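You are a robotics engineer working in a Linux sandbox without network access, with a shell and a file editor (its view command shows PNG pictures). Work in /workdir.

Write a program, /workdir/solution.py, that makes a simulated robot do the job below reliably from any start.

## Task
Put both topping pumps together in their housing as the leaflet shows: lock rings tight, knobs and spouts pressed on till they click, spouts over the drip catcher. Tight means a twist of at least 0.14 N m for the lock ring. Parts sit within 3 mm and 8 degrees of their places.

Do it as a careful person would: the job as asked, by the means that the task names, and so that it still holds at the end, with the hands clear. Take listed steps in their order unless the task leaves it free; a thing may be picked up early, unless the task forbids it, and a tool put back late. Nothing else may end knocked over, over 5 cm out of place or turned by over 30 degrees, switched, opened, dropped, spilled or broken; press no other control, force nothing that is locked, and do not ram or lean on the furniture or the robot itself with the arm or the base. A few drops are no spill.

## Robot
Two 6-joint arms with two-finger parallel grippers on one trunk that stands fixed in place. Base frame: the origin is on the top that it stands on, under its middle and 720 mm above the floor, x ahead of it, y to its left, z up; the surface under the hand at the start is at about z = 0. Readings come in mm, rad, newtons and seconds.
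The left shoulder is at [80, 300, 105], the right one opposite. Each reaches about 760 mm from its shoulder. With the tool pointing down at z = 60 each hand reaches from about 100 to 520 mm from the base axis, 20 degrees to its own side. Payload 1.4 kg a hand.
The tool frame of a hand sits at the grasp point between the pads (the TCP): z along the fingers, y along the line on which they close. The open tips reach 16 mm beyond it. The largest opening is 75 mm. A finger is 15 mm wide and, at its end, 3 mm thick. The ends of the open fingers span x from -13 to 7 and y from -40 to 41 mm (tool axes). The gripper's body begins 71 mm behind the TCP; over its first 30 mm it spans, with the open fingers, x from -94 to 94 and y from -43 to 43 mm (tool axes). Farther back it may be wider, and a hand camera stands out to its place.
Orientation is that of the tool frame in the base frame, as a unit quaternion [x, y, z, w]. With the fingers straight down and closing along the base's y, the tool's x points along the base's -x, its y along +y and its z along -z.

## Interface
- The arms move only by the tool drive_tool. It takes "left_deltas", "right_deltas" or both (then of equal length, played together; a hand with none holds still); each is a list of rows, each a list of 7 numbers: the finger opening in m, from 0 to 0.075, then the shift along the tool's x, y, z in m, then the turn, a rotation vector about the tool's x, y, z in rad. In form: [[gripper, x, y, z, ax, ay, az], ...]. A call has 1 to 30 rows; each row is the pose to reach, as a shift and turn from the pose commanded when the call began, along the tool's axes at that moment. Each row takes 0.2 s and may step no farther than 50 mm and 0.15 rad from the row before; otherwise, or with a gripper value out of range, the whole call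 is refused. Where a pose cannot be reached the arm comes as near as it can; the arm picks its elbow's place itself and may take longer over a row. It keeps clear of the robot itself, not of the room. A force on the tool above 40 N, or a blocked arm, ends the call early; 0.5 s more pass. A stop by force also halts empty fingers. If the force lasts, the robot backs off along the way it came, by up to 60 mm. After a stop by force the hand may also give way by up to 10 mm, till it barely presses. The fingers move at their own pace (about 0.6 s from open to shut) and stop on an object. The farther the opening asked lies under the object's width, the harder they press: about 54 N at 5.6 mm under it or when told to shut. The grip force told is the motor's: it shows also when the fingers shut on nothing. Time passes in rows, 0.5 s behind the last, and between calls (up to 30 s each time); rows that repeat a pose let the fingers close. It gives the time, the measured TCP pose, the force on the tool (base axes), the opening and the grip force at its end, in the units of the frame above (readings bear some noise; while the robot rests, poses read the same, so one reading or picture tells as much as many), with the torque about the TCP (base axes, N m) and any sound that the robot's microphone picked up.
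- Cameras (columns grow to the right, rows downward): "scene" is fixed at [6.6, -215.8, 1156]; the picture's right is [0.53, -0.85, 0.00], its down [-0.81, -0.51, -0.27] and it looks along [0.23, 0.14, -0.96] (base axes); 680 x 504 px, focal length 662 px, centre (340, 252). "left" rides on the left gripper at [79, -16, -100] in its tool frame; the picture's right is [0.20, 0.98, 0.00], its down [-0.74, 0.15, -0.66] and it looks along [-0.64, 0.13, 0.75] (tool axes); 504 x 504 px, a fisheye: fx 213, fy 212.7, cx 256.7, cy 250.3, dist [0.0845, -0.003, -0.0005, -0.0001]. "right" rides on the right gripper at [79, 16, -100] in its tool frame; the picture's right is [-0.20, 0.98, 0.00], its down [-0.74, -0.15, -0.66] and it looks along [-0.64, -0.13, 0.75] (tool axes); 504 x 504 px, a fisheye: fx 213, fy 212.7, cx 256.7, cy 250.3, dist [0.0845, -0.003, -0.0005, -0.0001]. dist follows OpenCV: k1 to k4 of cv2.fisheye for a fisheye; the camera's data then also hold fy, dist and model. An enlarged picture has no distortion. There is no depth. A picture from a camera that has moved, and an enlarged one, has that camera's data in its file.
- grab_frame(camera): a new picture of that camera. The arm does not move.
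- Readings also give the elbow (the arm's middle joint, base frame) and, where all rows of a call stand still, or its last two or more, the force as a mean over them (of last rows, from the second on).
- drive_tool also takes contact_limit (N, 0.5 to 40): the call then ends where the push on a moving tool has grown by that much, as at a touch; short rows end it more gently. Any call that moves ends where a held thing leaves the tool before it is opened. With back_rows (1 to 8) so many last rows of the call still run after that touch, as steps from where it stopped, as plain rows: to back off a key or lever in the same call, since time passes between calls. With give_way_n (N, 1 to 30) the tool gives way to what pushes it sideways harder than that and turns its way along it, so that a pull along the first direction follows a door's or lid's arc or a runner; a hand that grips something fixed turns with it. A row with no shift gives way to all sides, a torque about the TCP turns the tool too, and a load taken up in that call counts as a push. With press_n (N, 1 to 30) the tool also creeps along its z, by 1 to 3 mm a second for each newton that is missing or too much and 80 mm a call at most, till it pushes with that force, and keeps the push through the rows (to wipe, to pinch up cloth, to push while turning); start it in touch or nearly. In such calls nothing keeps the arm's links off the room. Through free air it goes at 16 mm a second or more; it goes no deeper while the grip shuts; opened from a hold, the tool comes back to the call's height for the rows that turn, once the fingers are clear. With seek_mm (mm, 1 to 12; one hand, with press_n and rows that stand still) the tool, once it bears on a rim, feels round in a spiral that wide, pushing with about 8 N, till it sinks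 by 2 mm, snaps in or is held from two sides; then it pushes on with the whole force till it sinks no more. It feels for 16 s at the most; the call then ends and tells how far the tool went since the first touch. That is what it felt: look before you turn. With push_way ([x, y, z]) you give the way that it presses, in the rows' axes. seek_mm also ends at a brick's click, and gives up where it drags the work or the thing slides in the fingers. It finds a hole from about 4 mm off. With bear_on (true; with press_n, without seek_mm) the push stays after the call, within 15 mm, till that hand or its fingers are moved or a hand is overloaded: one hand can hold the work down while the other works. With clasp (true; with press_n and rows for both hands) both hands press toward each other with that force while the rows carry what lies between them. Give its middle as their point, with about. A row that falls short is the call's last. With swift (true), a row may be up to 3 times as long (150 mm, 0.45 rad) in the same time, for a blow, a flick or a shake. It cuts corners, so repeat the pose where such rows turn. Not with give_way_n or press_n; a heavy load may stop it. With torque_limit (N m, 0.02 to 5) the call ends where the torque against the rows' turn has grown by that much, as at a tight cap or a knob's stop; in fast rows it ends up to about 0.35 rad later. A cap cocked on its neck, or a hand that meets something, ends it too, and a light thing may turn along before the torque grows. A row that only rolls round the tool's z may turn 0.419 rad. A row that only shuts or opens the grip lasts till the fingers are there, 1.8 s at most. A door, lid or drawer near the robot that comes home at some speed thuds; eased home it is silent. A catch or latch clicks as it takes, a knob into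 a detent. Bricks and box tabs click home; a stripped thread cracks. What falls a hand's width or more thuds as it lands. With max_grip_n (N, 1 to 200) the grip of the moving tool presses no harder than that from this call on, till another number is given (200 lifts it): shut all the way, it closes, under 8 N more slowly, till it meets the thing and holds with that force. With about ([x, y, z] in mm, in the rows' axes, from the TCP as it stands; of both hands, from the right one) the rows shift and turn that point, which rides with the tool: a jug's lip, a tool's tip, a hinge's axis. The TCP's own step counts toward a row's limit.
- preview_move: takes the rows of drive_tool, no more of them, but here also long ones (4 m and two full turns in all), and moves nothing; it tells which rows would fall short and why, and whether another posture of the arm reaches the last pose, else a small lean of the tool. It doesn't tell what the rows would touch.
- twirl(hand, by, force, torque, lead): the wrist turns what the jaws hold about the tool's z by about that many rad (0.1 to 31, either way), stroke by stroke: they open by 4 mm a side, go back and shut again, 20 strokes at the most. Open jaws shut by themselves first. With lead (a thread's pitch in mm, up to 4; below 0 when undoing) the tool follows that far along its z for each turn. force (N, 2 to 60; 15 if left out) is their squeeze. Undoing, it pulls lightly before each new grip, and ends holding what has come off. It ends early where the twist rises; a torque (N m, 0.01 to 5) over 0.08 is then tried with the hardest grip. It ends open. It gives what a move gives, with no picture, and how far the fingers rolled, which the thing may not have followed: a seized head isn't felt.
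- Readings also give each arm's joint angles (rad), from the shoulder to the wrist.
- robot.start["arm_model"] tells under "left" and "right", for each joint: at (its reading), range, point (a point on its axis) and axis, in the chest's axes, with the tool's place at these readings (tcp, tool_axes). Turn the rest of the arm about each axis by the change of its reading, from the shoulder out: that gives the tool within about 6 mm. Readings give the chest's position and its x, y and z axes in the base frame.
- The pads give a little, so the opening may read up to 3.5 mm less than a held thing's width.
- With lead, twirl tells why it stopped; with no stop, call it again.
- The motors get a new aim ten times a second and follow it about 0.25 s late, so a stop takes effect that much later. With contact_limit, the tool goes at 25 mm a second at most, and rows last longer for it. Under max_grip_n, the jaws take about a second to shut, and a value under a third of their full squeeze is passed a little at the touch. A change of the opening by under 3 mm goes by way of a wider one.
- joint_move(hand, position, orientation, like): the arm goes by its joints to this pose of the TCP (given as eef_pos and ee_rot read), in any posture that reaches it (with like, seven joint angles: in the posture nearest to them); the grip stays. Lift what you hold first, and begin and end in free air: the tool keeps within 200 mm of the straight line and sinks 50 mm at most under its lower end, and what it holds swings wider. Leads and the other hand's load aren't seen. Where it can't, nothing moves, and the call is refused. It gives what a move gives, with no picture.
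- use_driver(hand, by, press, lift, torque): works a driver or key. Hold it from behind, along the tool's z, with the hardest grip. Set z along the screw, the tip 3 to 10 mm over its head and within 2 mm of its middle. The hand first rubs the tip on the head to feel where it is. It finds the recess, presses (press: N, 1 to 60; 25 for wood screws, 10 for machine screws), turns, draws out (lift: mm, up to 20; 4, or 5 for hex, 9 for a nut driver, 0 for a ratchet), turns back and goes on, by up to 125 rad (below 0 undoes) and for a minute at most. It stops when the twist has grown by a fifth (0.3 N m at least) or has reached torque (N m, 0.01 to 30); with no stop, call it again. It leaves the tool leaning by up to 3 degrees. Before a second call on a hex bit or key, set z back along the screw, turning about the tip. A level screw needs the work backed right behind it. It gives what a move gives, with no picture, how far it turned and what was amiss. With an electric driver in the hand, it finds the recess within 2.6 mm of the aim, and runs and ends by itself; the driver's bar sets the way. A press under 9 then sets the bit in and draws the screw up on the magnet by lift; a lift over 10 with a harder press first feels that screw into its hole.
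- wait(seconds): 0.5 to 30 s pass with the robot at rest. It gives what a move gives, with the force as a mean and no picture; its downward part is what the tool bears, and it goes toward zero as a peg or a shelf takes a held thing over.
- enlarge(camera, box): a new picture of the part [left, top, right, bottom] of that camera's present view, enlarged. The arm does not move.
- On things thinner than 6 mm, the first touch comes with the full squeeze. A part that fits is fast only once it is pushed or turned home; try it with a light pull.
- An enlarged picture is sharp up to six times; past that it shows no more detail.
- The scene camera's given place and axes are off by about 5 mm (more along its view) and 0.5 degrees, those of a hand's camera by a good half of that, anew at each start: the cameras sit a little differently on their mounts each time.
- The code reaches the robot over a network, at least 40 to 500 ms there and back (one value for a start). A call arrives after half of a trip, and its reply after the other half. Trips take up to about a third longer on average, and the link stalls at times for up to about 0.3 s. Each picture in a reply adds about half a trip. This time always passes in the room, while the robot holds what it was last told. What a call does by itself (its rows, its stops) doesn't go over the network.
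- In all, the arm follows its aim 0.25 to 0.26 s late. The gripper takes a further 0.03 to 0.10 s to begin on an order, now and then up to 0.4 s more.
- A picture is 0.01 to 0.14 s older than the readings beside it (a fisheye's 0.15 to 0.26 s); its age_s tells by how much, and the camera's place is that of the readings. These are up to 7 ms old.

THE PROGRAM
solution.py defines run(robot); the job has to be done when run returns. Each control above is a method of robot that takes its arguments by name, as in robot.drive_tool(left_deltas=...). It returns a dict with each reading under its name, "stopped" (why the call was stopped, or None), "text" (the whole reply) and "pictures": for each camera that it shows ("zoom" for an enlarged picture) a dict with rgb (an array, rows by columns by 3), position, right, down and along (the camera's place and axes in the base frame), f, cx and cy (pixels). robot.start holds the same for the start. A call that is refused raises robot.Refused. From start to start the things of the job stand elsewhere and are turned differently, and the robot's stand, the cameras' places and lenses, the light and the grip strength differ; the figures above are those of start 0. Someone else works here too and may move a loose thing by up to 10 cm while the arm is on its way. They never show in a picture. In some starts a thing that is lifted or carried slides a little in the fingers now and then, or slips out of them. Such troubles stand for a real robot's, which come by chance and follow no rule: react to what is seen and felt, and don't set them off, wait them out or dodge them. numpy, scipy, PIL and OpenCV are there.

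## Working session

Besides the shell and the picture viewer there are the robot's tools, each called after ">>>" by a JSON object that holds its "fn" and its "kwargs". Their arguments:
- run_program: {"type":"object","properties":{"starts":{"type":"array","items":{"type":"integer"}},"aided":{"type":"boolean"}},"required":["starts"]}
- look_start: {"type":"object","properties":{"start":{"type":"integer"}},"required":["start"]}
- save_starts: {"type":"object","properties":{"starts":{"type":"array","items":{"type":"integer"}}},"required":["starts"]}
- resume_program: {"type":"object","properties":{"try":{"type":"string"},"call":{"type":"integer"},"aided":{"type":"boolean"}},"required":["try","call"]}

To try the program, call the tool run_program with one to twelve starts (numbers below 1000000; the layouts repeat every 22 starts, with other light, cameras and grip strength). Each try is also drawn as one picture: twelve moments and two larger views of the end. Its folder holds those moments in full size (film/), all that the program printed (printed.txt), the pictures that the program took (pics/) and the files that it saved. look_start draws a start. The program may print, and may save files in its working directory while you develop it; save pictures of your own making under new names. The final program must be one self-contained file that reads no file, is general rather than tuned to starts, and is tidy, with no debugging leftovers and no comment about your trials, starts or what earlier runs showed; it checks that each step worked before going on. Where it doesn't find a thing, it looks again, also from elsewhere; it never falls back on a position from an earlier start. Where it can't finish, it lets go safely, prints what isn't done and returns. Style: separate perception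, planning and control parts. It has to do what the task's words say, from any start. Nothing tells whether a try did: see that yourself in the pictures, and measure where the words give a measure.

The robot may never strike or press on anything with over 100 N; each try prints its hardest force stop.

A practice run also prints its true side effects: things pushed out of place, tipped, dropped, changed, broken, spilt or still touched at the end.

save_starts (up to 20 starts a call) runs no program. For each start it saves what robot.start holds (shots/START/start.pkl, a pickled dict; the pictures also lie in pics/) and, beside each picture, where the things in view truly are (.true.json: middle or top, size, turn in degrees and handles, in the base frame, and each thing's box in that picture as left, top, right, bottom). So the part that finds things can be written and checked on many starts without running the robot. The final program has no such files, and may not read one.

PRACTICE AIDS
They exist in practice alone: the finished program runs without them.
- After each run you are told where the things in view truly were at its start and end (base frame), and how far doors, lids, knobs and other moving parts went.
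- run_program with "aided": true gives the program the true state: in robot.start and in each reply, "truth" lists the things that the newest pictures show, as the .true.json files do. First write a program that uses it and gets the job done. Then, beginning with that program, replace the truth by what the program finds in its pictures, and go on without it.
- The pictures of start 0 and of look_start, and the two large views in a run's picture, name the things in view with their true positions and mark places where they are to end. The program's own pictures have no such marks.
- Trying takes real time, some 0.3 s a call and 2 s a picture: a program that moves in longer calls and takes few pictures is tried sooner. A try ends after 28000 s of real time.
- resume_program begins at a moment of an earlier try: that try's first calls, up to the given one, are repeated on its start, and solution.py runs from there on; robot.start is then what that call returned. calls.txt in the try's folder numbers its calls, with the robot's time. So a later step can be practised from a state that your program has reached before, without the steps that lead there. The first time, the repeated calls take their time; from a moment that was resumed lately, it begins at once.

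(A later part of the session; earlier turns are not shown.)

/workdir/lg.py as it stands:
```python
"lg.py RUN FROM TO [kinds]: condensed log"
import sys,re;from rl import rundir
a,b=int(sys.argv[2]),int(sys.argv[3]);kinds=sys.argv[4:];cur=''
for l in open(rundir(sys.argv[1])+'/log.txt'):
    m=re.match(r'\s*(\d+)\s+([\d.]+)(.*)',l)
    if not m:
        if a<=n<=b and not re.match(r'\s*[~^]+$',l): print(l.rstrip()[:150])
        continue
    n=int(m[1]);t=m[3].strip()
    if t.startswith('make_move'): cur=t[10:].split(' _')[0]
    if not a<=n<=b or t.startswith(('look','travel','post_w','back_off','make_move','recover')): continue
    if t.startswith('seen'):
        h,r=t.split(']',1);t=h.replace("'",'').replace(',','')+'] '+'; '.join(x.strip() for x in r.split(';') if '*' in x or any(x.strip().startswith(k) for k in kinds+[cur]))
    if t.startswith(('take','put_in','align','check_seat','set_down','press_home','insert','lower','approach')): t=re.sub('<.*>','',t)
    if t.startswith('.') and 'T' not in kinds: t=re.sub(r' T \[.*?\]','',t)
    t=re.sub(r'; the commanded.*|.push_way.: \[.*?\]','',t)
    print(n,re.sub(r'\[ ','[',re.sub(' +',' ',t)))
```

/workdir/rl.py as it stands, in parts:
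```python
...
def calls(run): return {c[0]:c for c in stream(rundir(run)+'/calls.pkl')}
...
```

```bash
cd /workdir; grep -h TRIAL runs/016_*/log.txt | awk '$7>3.8{print $4,$5,$7,$9}' | sort | tr '\n' ';'; echo; python3 lg.py 017:61 36 110 | cut -c1-200 | grep -v "align\|lower 8"; grep -h "survey" runs/017_*/log.txt | sed 's/ \+/ /g' | cut -c1-1100
```

```text
seek 0 4.2 -2.5;seek 0 4.6 -0.3;seek 0 5.6 -0.9;seek 0 5.8 -1.6;seek 0 6.9 1.6;seek 0 9.8 3.4;seek 1.5 4.9 1.7;seek 1.5 5.1 -1.1;seek 1.5 5.6 -0.8;seek 1.5 8.8 2.9;seek 3 4.6 -4.1;tilt 0 4.1 3.6;tilt 0 4.8 0.8;tilt 0 5.8 -0.8;tilt 0 8.0 1.9;tilt 0 9.0 2.6;tilt 1.5 6.5 5.6;tilt 1.5 8.6 1.7;tilt 1.5 9.0 3.2;tilt 3 10.1 9.4;tilt 3 4.4 2.2;tilt 3 5.4 0.7;tilt 3 6.1 5.9;wobble 0 3.9 2.9;wobble 0 4.7 -0.8;wobble 0 7.4 1.1;wobble 1.5 4.8 2.3;wobble 1.5 6.4 -0.3;wobble 3 10.7 10.9;wobble 3 11.0 10.8;wobble 3 4.4 3.5;wobble 3 5.5 -0.7;wobble 3 7.0 2.0;wobble 3 7.3 1.5;
37 survey [-8.8 2.2 0. 0. 0. 0.9] housing [0. 0.2 0. ] 0/0; left board @[345. 225. 22.] 0; right board @[329. -269. 22.] 0; leaflet @[607. -3. 144.] 0; jar [1.3 -2.2 0.5] 0/0; jar [1. 3.4 -0. ] 6/6; b
37 search spout
46 inspect [80 -480 10]
47 . r 16 [-28.6 -503.1 72.8] F [0.6 0.8 1.5] w 74.9
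49 seen [s2 r5] jar [0.9 3.4 -0.1] 6/6; spring [-2.2 3.2 0.2] 0/0; plunger [-0.4 3.6 0. ] 0/0; brown knob [0.8 4.5 -0.7] 0/0; spout [-1.1 5.1 -1.1] 89/90; catcher [0.4 -3.6 -1. ] 0/0
49 inspect [310 150 10]
50 . l 12 [314.4 345.6 127.4] F [-1.5 -0.1 0.2] w 75.0
52 seen [s15 l14] jar [0.9 3.5 -0.1] 6/6; spring [-2.2 3.1 0.2] 0/0; plunger [-0.4 3.5 0.1] 0/0; brown knob [0.7 4.5 -0.8] 0/0; spout [-1.1 5.1 -1.1] 89/90; catcher [0.4 -3.6 -1. ] 0/0
52 inspect [540 570 10]
53 . l 24 [528.2 606.9 183.2] F [-0.6 -1.6 0. ] w 75.0
55 seen [s3 l0] jar [0.9 3.3 -0.1] 6/6; spring [-2.3 3.1 0.2] 0/0; plunger [-0.3 3.6 0.1] 0/0; brown knob [0.7 4.5 -0.8] 0/0; spout [-1.1 5.1 -1.1] 89/90; catcher [0.4 -3.6 -1. ] 0/0
55 inspect [540 -480 10]
56 . r 17 [534.6 -551.9 93.9] F [-1.8 0.3 0.2] w 74.9
58 seen [s5 r11] jar [0.9 3.3 -0.1] 6/6; spring [-2.2 3.1 0.2] 0/0; plunger [-0.3 3.5 0.1] 0/0; brown knob [0.7 4.5 -0.8] 0/0; spout [-1.1 5.1 -1.1] 89/90; catcher [0.4 -3.6 -1. ] 0/0
58 inspect [310 -690 10]
59 . r 11 [215. -767.4 72.4] F [-0.3 0.1 0.4] w 74.9
61 seen [s1 r8] jar [0.9 3.3 -0.1] 6/6; spring [-2.2 3.1 0.2] 0/0; plunger [-0.3 3.6 0.1] 0/0; brown knob [0.8 4.5 -0.8] 0/0; spout [-1. 5.1 -1.1] 89/90; catcher [0.4 -3.6 -1. ] 0/0
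61 inspect [310 360 10]
62 . l 17 [313.2 198.3 102.1] F [1.2 0.4 0.8] w 75.0
64 seen [s8 l13] jar [0.8 3.3 -0.1] 6/6; spring [-2.2 3.1 0.2] 0/0; plunger [-0.3 3.5 0. ] 0/0; brown knob [0.8 4.5 -0.8] 0/0; spout [-1. 5.1 -1.2] 89/90; catcher [0.4 -3.6 -1. ] 0/0
64 inspect [540 150 10]
65 . l 10 [437.1 143.4 180.4] F [-0.6 0.7 -1. ] w 75.0
67 seen [s6 l21] jar [0.9 3.3 -0.2] 6/6; spring [-2.2 3. 0.2] 0/0; plunger [-0.3 3.4 -0.1] 0/0; brown knob [0.8 4.3 -0.8] 0/0; spout [-1. 5. -1.2] 89/90; catcher [0.4 -3.6 -1. ] 0/0
67 inspect [540 -60 10]
68 . r 30 [423.9 -109.2 161.1] F [1.4 0. 1.9] w 74.9
69 . r 1 [423.8 -108.8 160.7] F [0.5 -0.4 1.2] w 74.9
72 seen [s4 l0 r20] jar [0.9 3.3 -0.2] 6/6; spring [-2.2 3.1 0.2] 0/0; plunger [-0.3 3.4 -0.1] 0/0; brown knob [0.8 4.4 -0.7] 0/0; spout [-1. 5. -1.2] 89/90; catcher [0.4 -3.7 -0.9] 0/0
72 inspect [540 -270 10]
73 . r 11 [602.2 -344.9 101.9] F [-1.1 0.6 0.9] w 74.9
75 seen [s9 r3] jar [0.9 3.3 -0.2] 6/6; spring [-2.2 3.1 0.2] 0/0; plunger [-0.3 3.4 -0.1] 0/0; brown knob [0.7 4.4 -0.7] 0/0; spout [-1.1 5. -1.2] 89/90; catcher [0.4 -3.8 -0.9] 0/0
75 inspect [80 -270 10]
76 . r 18 [199.2 -171.6 76.9] F [-0.6 -0.2 -0.2] w 74.9
78 seen [s5 r18] jar [0.8 3.3 -0.2] 6/6; spring [-2.2 3.1 0.2] 0/0; plunger [-0.3 3.4 -0.1] 0/0; brown knob [0.7 4.4 -0.7] 0/0; spout [-1.1 5. -1.2] 88/90; catcher [0.4 -3.7 -0.9] 0/0
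78 inspect [310 -60 10]
79 . r 28 [206. -111. 105.3] F [-0.2 0.5 0.5] w 74.9
81 seen [s5 r18] jar [0.8 3.2 -0.2] 6/6; spring [-2.2 3. 0.2] 0/0; plunger [-0.3 3.3 -0.1] 0/0; brown knob [0.7 4.3 -0.7] 0/0; spout [-1.1 4.9 -1.2] 88/90; catcher [0.4 -3.6 -1. ] 0/0
81 inspect [80 -60 10]
82 . r 25 [-115.8 -123.1 121. ] F [-2.3 -0.3 1.5] w 74.9
84 seen [s5 r10] jar [0.8 3.2 -0.2] 6/6; spring [-2.1 2.9 0.3] 0/0; plunger [-0.3 3.3 -0.1] 0/0; brown knob [0.7 4.3 -0.7] 0/0; spout [-1.1 4.8 -1.2] 88/90; catcher [0.4 -3.6 -0.9] 0/0
84 inspect [80 150 10]
85 . l 19 [200.5 164.2 120.3] F [0.6 0.6 0.4] w 75.0
88 seen [s4 r5 l11] jar [0.9 3.2 -0.3] 6/6; spring [-2.3 3.1 0.2] 0/0; plunger [-0.3 3.2 -0.1] 0/0; brown knob [0.7 4.3 -0.7] 0/0; spout [-1. 4.8 -1.2] 88/90; catcher [0.4 -3.6 -1. ] 0/0
88 inspect [80 360 10]
89 . l 30 [270.9 452.3 125.1] F [-2.4 -2.8 -1.7] w 75.0
90 . l 4 [221.7 445.9 79.1] F [1.1 -0.3 0.9] w 75.0
93 seen [s3 r0 l4] jar [0.8 3.2 -0.3] 6/6; spring [-2.3 3.1 0.2] 0/0; plunger [-0.3 3.3 -0. ] 0/0; brown knob [0.7 4.3 -0.7] 0/0; spout [-1. 4.8 -1.1] 89/90; catcher [0.4 -3.6 -1. ] 0/0
93 inspect [310 -480 10]
93 -> travel False
94 . r 24 [327. -551.7 118. ] F [-0.6 -0.1 1.1] w 74.9
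96 seen [s7 r16] jar [0.9 3.2 -0.3] 6/6; spring [-2.3 3.1 0.2] 0/0; plunger [-0.3 3.2 -0. ] 0/0; brown knob [0.7 4.3 -0.7] 0/0; spout [-1. 4.8 -1.1] 89/90; catcher [0.4 -3.8 -1. ] 0/0
96 inspect [80 -690 10]
97 . r 30 [53.6 -782.7 82.1] F [-0.7 -7.4 2.7] w 74.9
98 seen [r0] jar [0.9 3.2 -0.3] 6/6; spring [-2.3 3.1 0.2] 0/0; plunger [-0.3 3.2 -0. ] 0/0; brown knob [0.7 4.3 -0.7] 0/0; spout [-1. 4.8 -1.1] 89/90; catcher [0.4 -3.7 -1. ] 0/0
98 inspect [310 -270 10]
99 . r 25 [228.2 -90.9 121.5] F [-0.1 0.2 0.1] w 74.9
101 seen [s15 r19] jar [0.9 3.2 -0.3] 6/6; spring [-2.3 3.1 0.2] 0/0; plunger [-0.3 3.3 -0. ] 0/0; brown knob [0.7 4.3 -0.7] 0/0; spout [-1. 4.8 -1.1] 89/90; catcher [0.5 -3.7 -1.1] 0/0
101 inspect [540 -690 10]
102 . r 23 [518.1 -685.9 160. ] F [3.5 -2.5 1.4] w 74.9
103 seen [r4] jar [0.9 3.2 -0.3] 6/6; spring [-2.3 3.1 0.2] 0/0; plunger [-0.3 3.2 -0. ] 0/0; brown knob [0.7 4.3 -0.7] 0/0; spout [-1. 4.8 -1.1] 89/90; catcher [0.5 -3.7 -1.1] 0/0
103 inspect [310 570 10]
104 . l 19 [339.9 674.5 66.6] F [-2.9 -5.8 -1.3] w 75.0
106 seen [s1 l3] jar [0.9 3.2 -0.3] 6/6; spring [-2.3 3. 0.2] 0/0; plunger [-0.2 3.2 0. ] 0/0; brown knob [0.7 4.3 -0.7] 0/0; spout [-1. 4.8 -1.1] 89/90; catcher [0.5 -3.7 -1.1] 0/0
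106 inspect [80 570 10]
107 . l 29 [22.9 689.3 128.2] F [-0.1 1.9 0. ] w 75.0
109 seen [s5 l8] jar [0.9 3.2 -0.3] 6/6; spring [-2.3 3. 0.2] 0/0; plunger [-0.2 3.2 0. ] 0/0; brown knob [0.7 4.2 -0.7] 0/0; spout [-1. 4.8 -1.1] 89/90; catcher [0.5 -3.7 -1.1] 0/0
109 inspect [540 360 10]
110 . l 19 [587.8 354.3 161.7] F [-0.8 0.9 0. ] w 75.0
 0 0.0 survey
 37 40.6 survey [ 2.5 -2.7 0. 0. 0. 21.1] housing [ 0.7 -0.1 0. ] 0/0; left board @[344. 230. 22.] 0; right board @[ 346. -266. 22.] 0; leaflet @[615. -22. 144.] 0; jar [ 1.1 -2.8 0.3] 0/0; jar [ 0.7 2.6 -0.5] 5/5; body [-0.2 1.4 -0.3] 0/0; body [ 0.4 -1.1 -0.3] 0/0; ball [-0.6 1. 0.1] 0/0; ball [ 1.2 -0.8 -0.2] 0/141; spring [0.9 0.3 0. ] 0/0; spring [-2.1 0.8 -0.1] 0/0; plunger [0.1 1.2 0.6] 0/0; plunger [-0.2 -1.1 0.5] 0/0; ring [-1.4 -0.2 0.4] 0/0; ring [-1.9 -2.1 2.2] 0/12; brown knob [ 0.7 0.7 -0.6] 0/0; red knob @[ 224. -162. 21.] 0; spout [-1.4 -0.1 -1.3] 93/78; spout @[457. -68. 8.] 96; catcher [-1.6 -2.4 -0.4] 0/0 MISSING []
 0 0.0 survey
 37 40.5 survey [-8.8 2.2 0. 0. 0. 0.9] housing [0. 0.2 0. ] 0/0; left board @[345. 225. 22.] 0; right board @[ 329. -269. 22.] 0; leaflet @[607. -3. 144.] 0; jar [ 1.3 -2.2 0.5] 0/0; jar [ 1. 3.4 -0. ] 6/6; body [ 1.1 -1.3 -0.3] 0/0; body [ 1.4 1.5 -0.1] 0/0; ball [-0.1 2.8 0.3] 0/0; ball [ 0.1 -1.9 -0.1] 0/0; spring [-1.6 -1.8 0.1] 0/0; spring [-2.2 3.1 0.2] 0/0; plunger [-0.4 3.4 0. ] 0/0; plunger [-0.9 -0.2 0.3] 0/0; ring [-0.2 0.2 0.7] 0/0; ring [-0.2 -1.2 0.2] 0/0; brown knob [ 0.9 4.5 -0.7] 0/0; red knob @[ 214. -557. 13.] 0; spout [-1. 4.9 -0.9] 91/90; catcher [ 0.3 -3.4 -0.9] 0/0 MISSING ['spout']
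 0 0.0 survey
 37 49.4 survey [ 4.2 -0.6 0. 0. 0. 5.9] housing [ 0.4 -0.7 0. ] 0/0; left board @[342. 21. 22.] 0; right board @[ 345. -469. 22.] 0; leaflet @[ 606. -264. 144.] 0; jar [0.1 0.9 0.5] 0/0; jar [ 1.5 -2.5 0.1] 0/0; body [-0.3 1.7 -0.1] 0/0; body [ 0.4 -1.7 -0.1] 0/0; ball [-0.8 -0.4 0.1] 0/0; ball [ 0.3 0.4 -0.1] 0/0; spring [-0.2 0.5 0.4] 0/0; spring [-1.9 -3.7 0.2] 0/0; plunger [ 0.9 1.9 -0. ] 0/0; plunger [ 2.1 -3.3 -0.1] 0/0; ring [-1.4 0.3 0.2] 0/0; ring [-0.1 0.6 0. ] 0/0; brown knob [ 1.8 1.7 -0.5] 0/0; red knob @[ 278. -414. 21.] 0; spout [ 0.3 1.9 -0. ] 95/96; spout @[ 325. -563. 17.] 96; catcher [-1.3 -1.2 0.1] 1/0 MISSING []
 0 0.0 survey
 36 38.0 survey [ 2.6 1.7 0. 0. 0. -8.1] housing [-0.1 -0.7 0. ] 0/0; left board @[342. 319. 22.] 0; right board @[ 339. -172. 22.] 0; leaflet @[623. 67. 144.] 0; jar [ 2.7 -2. -0.2] 0/0; jar [-1.6 2.2 -0.4] 0/0; body [ 0.6 1.1 -0.2] 0/0; body [ 0.7 -1.1 0.2] 0/0; ball [-1.3 1.1 -0.2] 0/0; ball @[453. 147. 9.] 0; spring [-0.8 0.5 0.2] 0/0; spring [0.8 0.4 0. ] 0/0; plunger [-0. 1.2 0.8] 0/0; plunger [ 0.5 -0.5 -0.1] 0/0; ring [-0.6 -0.9 0.4] 0/0; ring [ 3.2 1.3 -2.3] 0/14; brown knob [-0.9 1.6 -0.4] 0/0; red knob [-0.5 -2.3 -0.4] 0/0; spout @[ 146. -107. 8.] 96; spout [-1.7 3.2 0.5] 96/96; catcher [-0.8 -3.7 -0.8] 0/0 MISSING []
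```

```bash
cd /workdir; python3 - <<'EOF'
from rl import *
C=calls('017:61');S=set()
for c in C.values():
    for u in c[3].get('truth') or []:
        if u['name']=='spout': S.add((tuple(u['centre']),u['tilt']))
print(S)
EOF
python3 rl.py 017:61 58 96 101 -n -s=1.3
```

```text
{((217.0, 357.0, 13.0), 90)}
```

View /tmp/m.png

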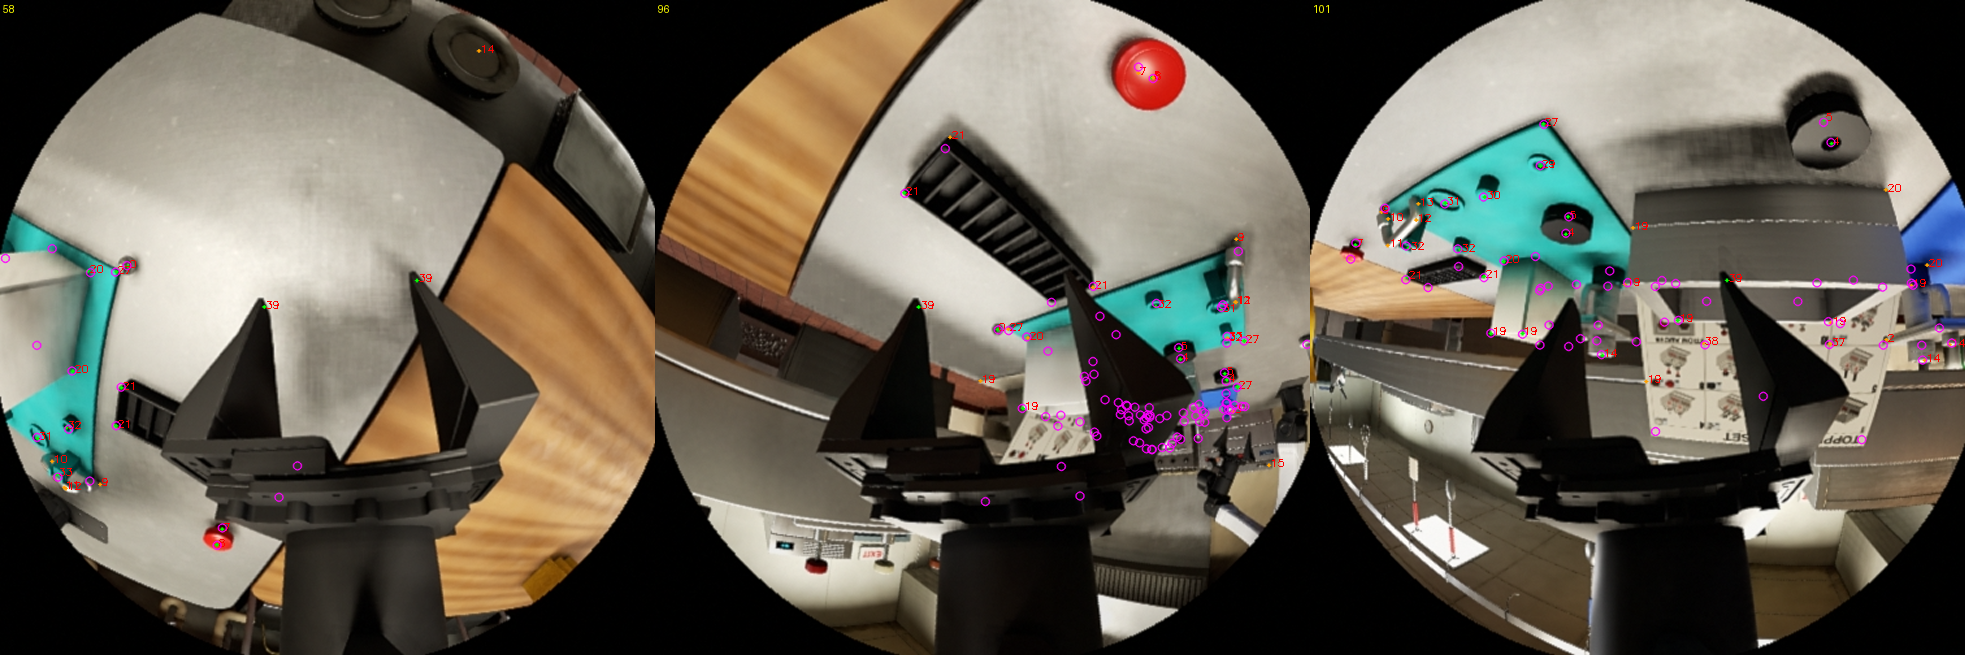

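```bash
cd /workdir && tail -3 train3.log && tail -5 label.log && wc -l src/*.py && ps aux --sort=-%cpu | head -5 | cut -c1-160
```

```text
11107s it 33325 heat 2.258 err 1.121 scale 0.156 aux 1.856 gn 154.1 w 265
11407s it 33743 heat 2.239 err 1.117 scale 0.156 aux 1.850 gn 159.0 w 263
11707s it 34452 heat 2.215 err 1.116 scale 0.154 aux 1.846 gn 162.8 w 265
leaflet [614. -22.   8.] 0.16 017:44 185 views 519 crops 7751 labels
leaflet [606.  -3.  -2.] 0.18 017:61 255 views 667 crops 7790 labels
leaflet [ 606. -264.  -11.] 0.13 017:75 288 views 840 crops 12135 labels
leaflet [623.  67.  -5.] 0.12 017:80 207 views 574 crops 10947 labels
leaflet [623.  68.  -4.] 0.13 016:58 251 views 723 crops 13353 labels
   303 src/0_models.py
   639 src/1_perception.py
   475 src/2_planning.py
   122 src/3_control.py
   546 src/4_task.py
  2085 total
USER       PID %CPU %MEM    VSZ   RSS TTY      STAT START   TIME COMMAND
root       676  0.8  0.0      0     0 ?        I    12:53   2:48 [kdamond.0]
```

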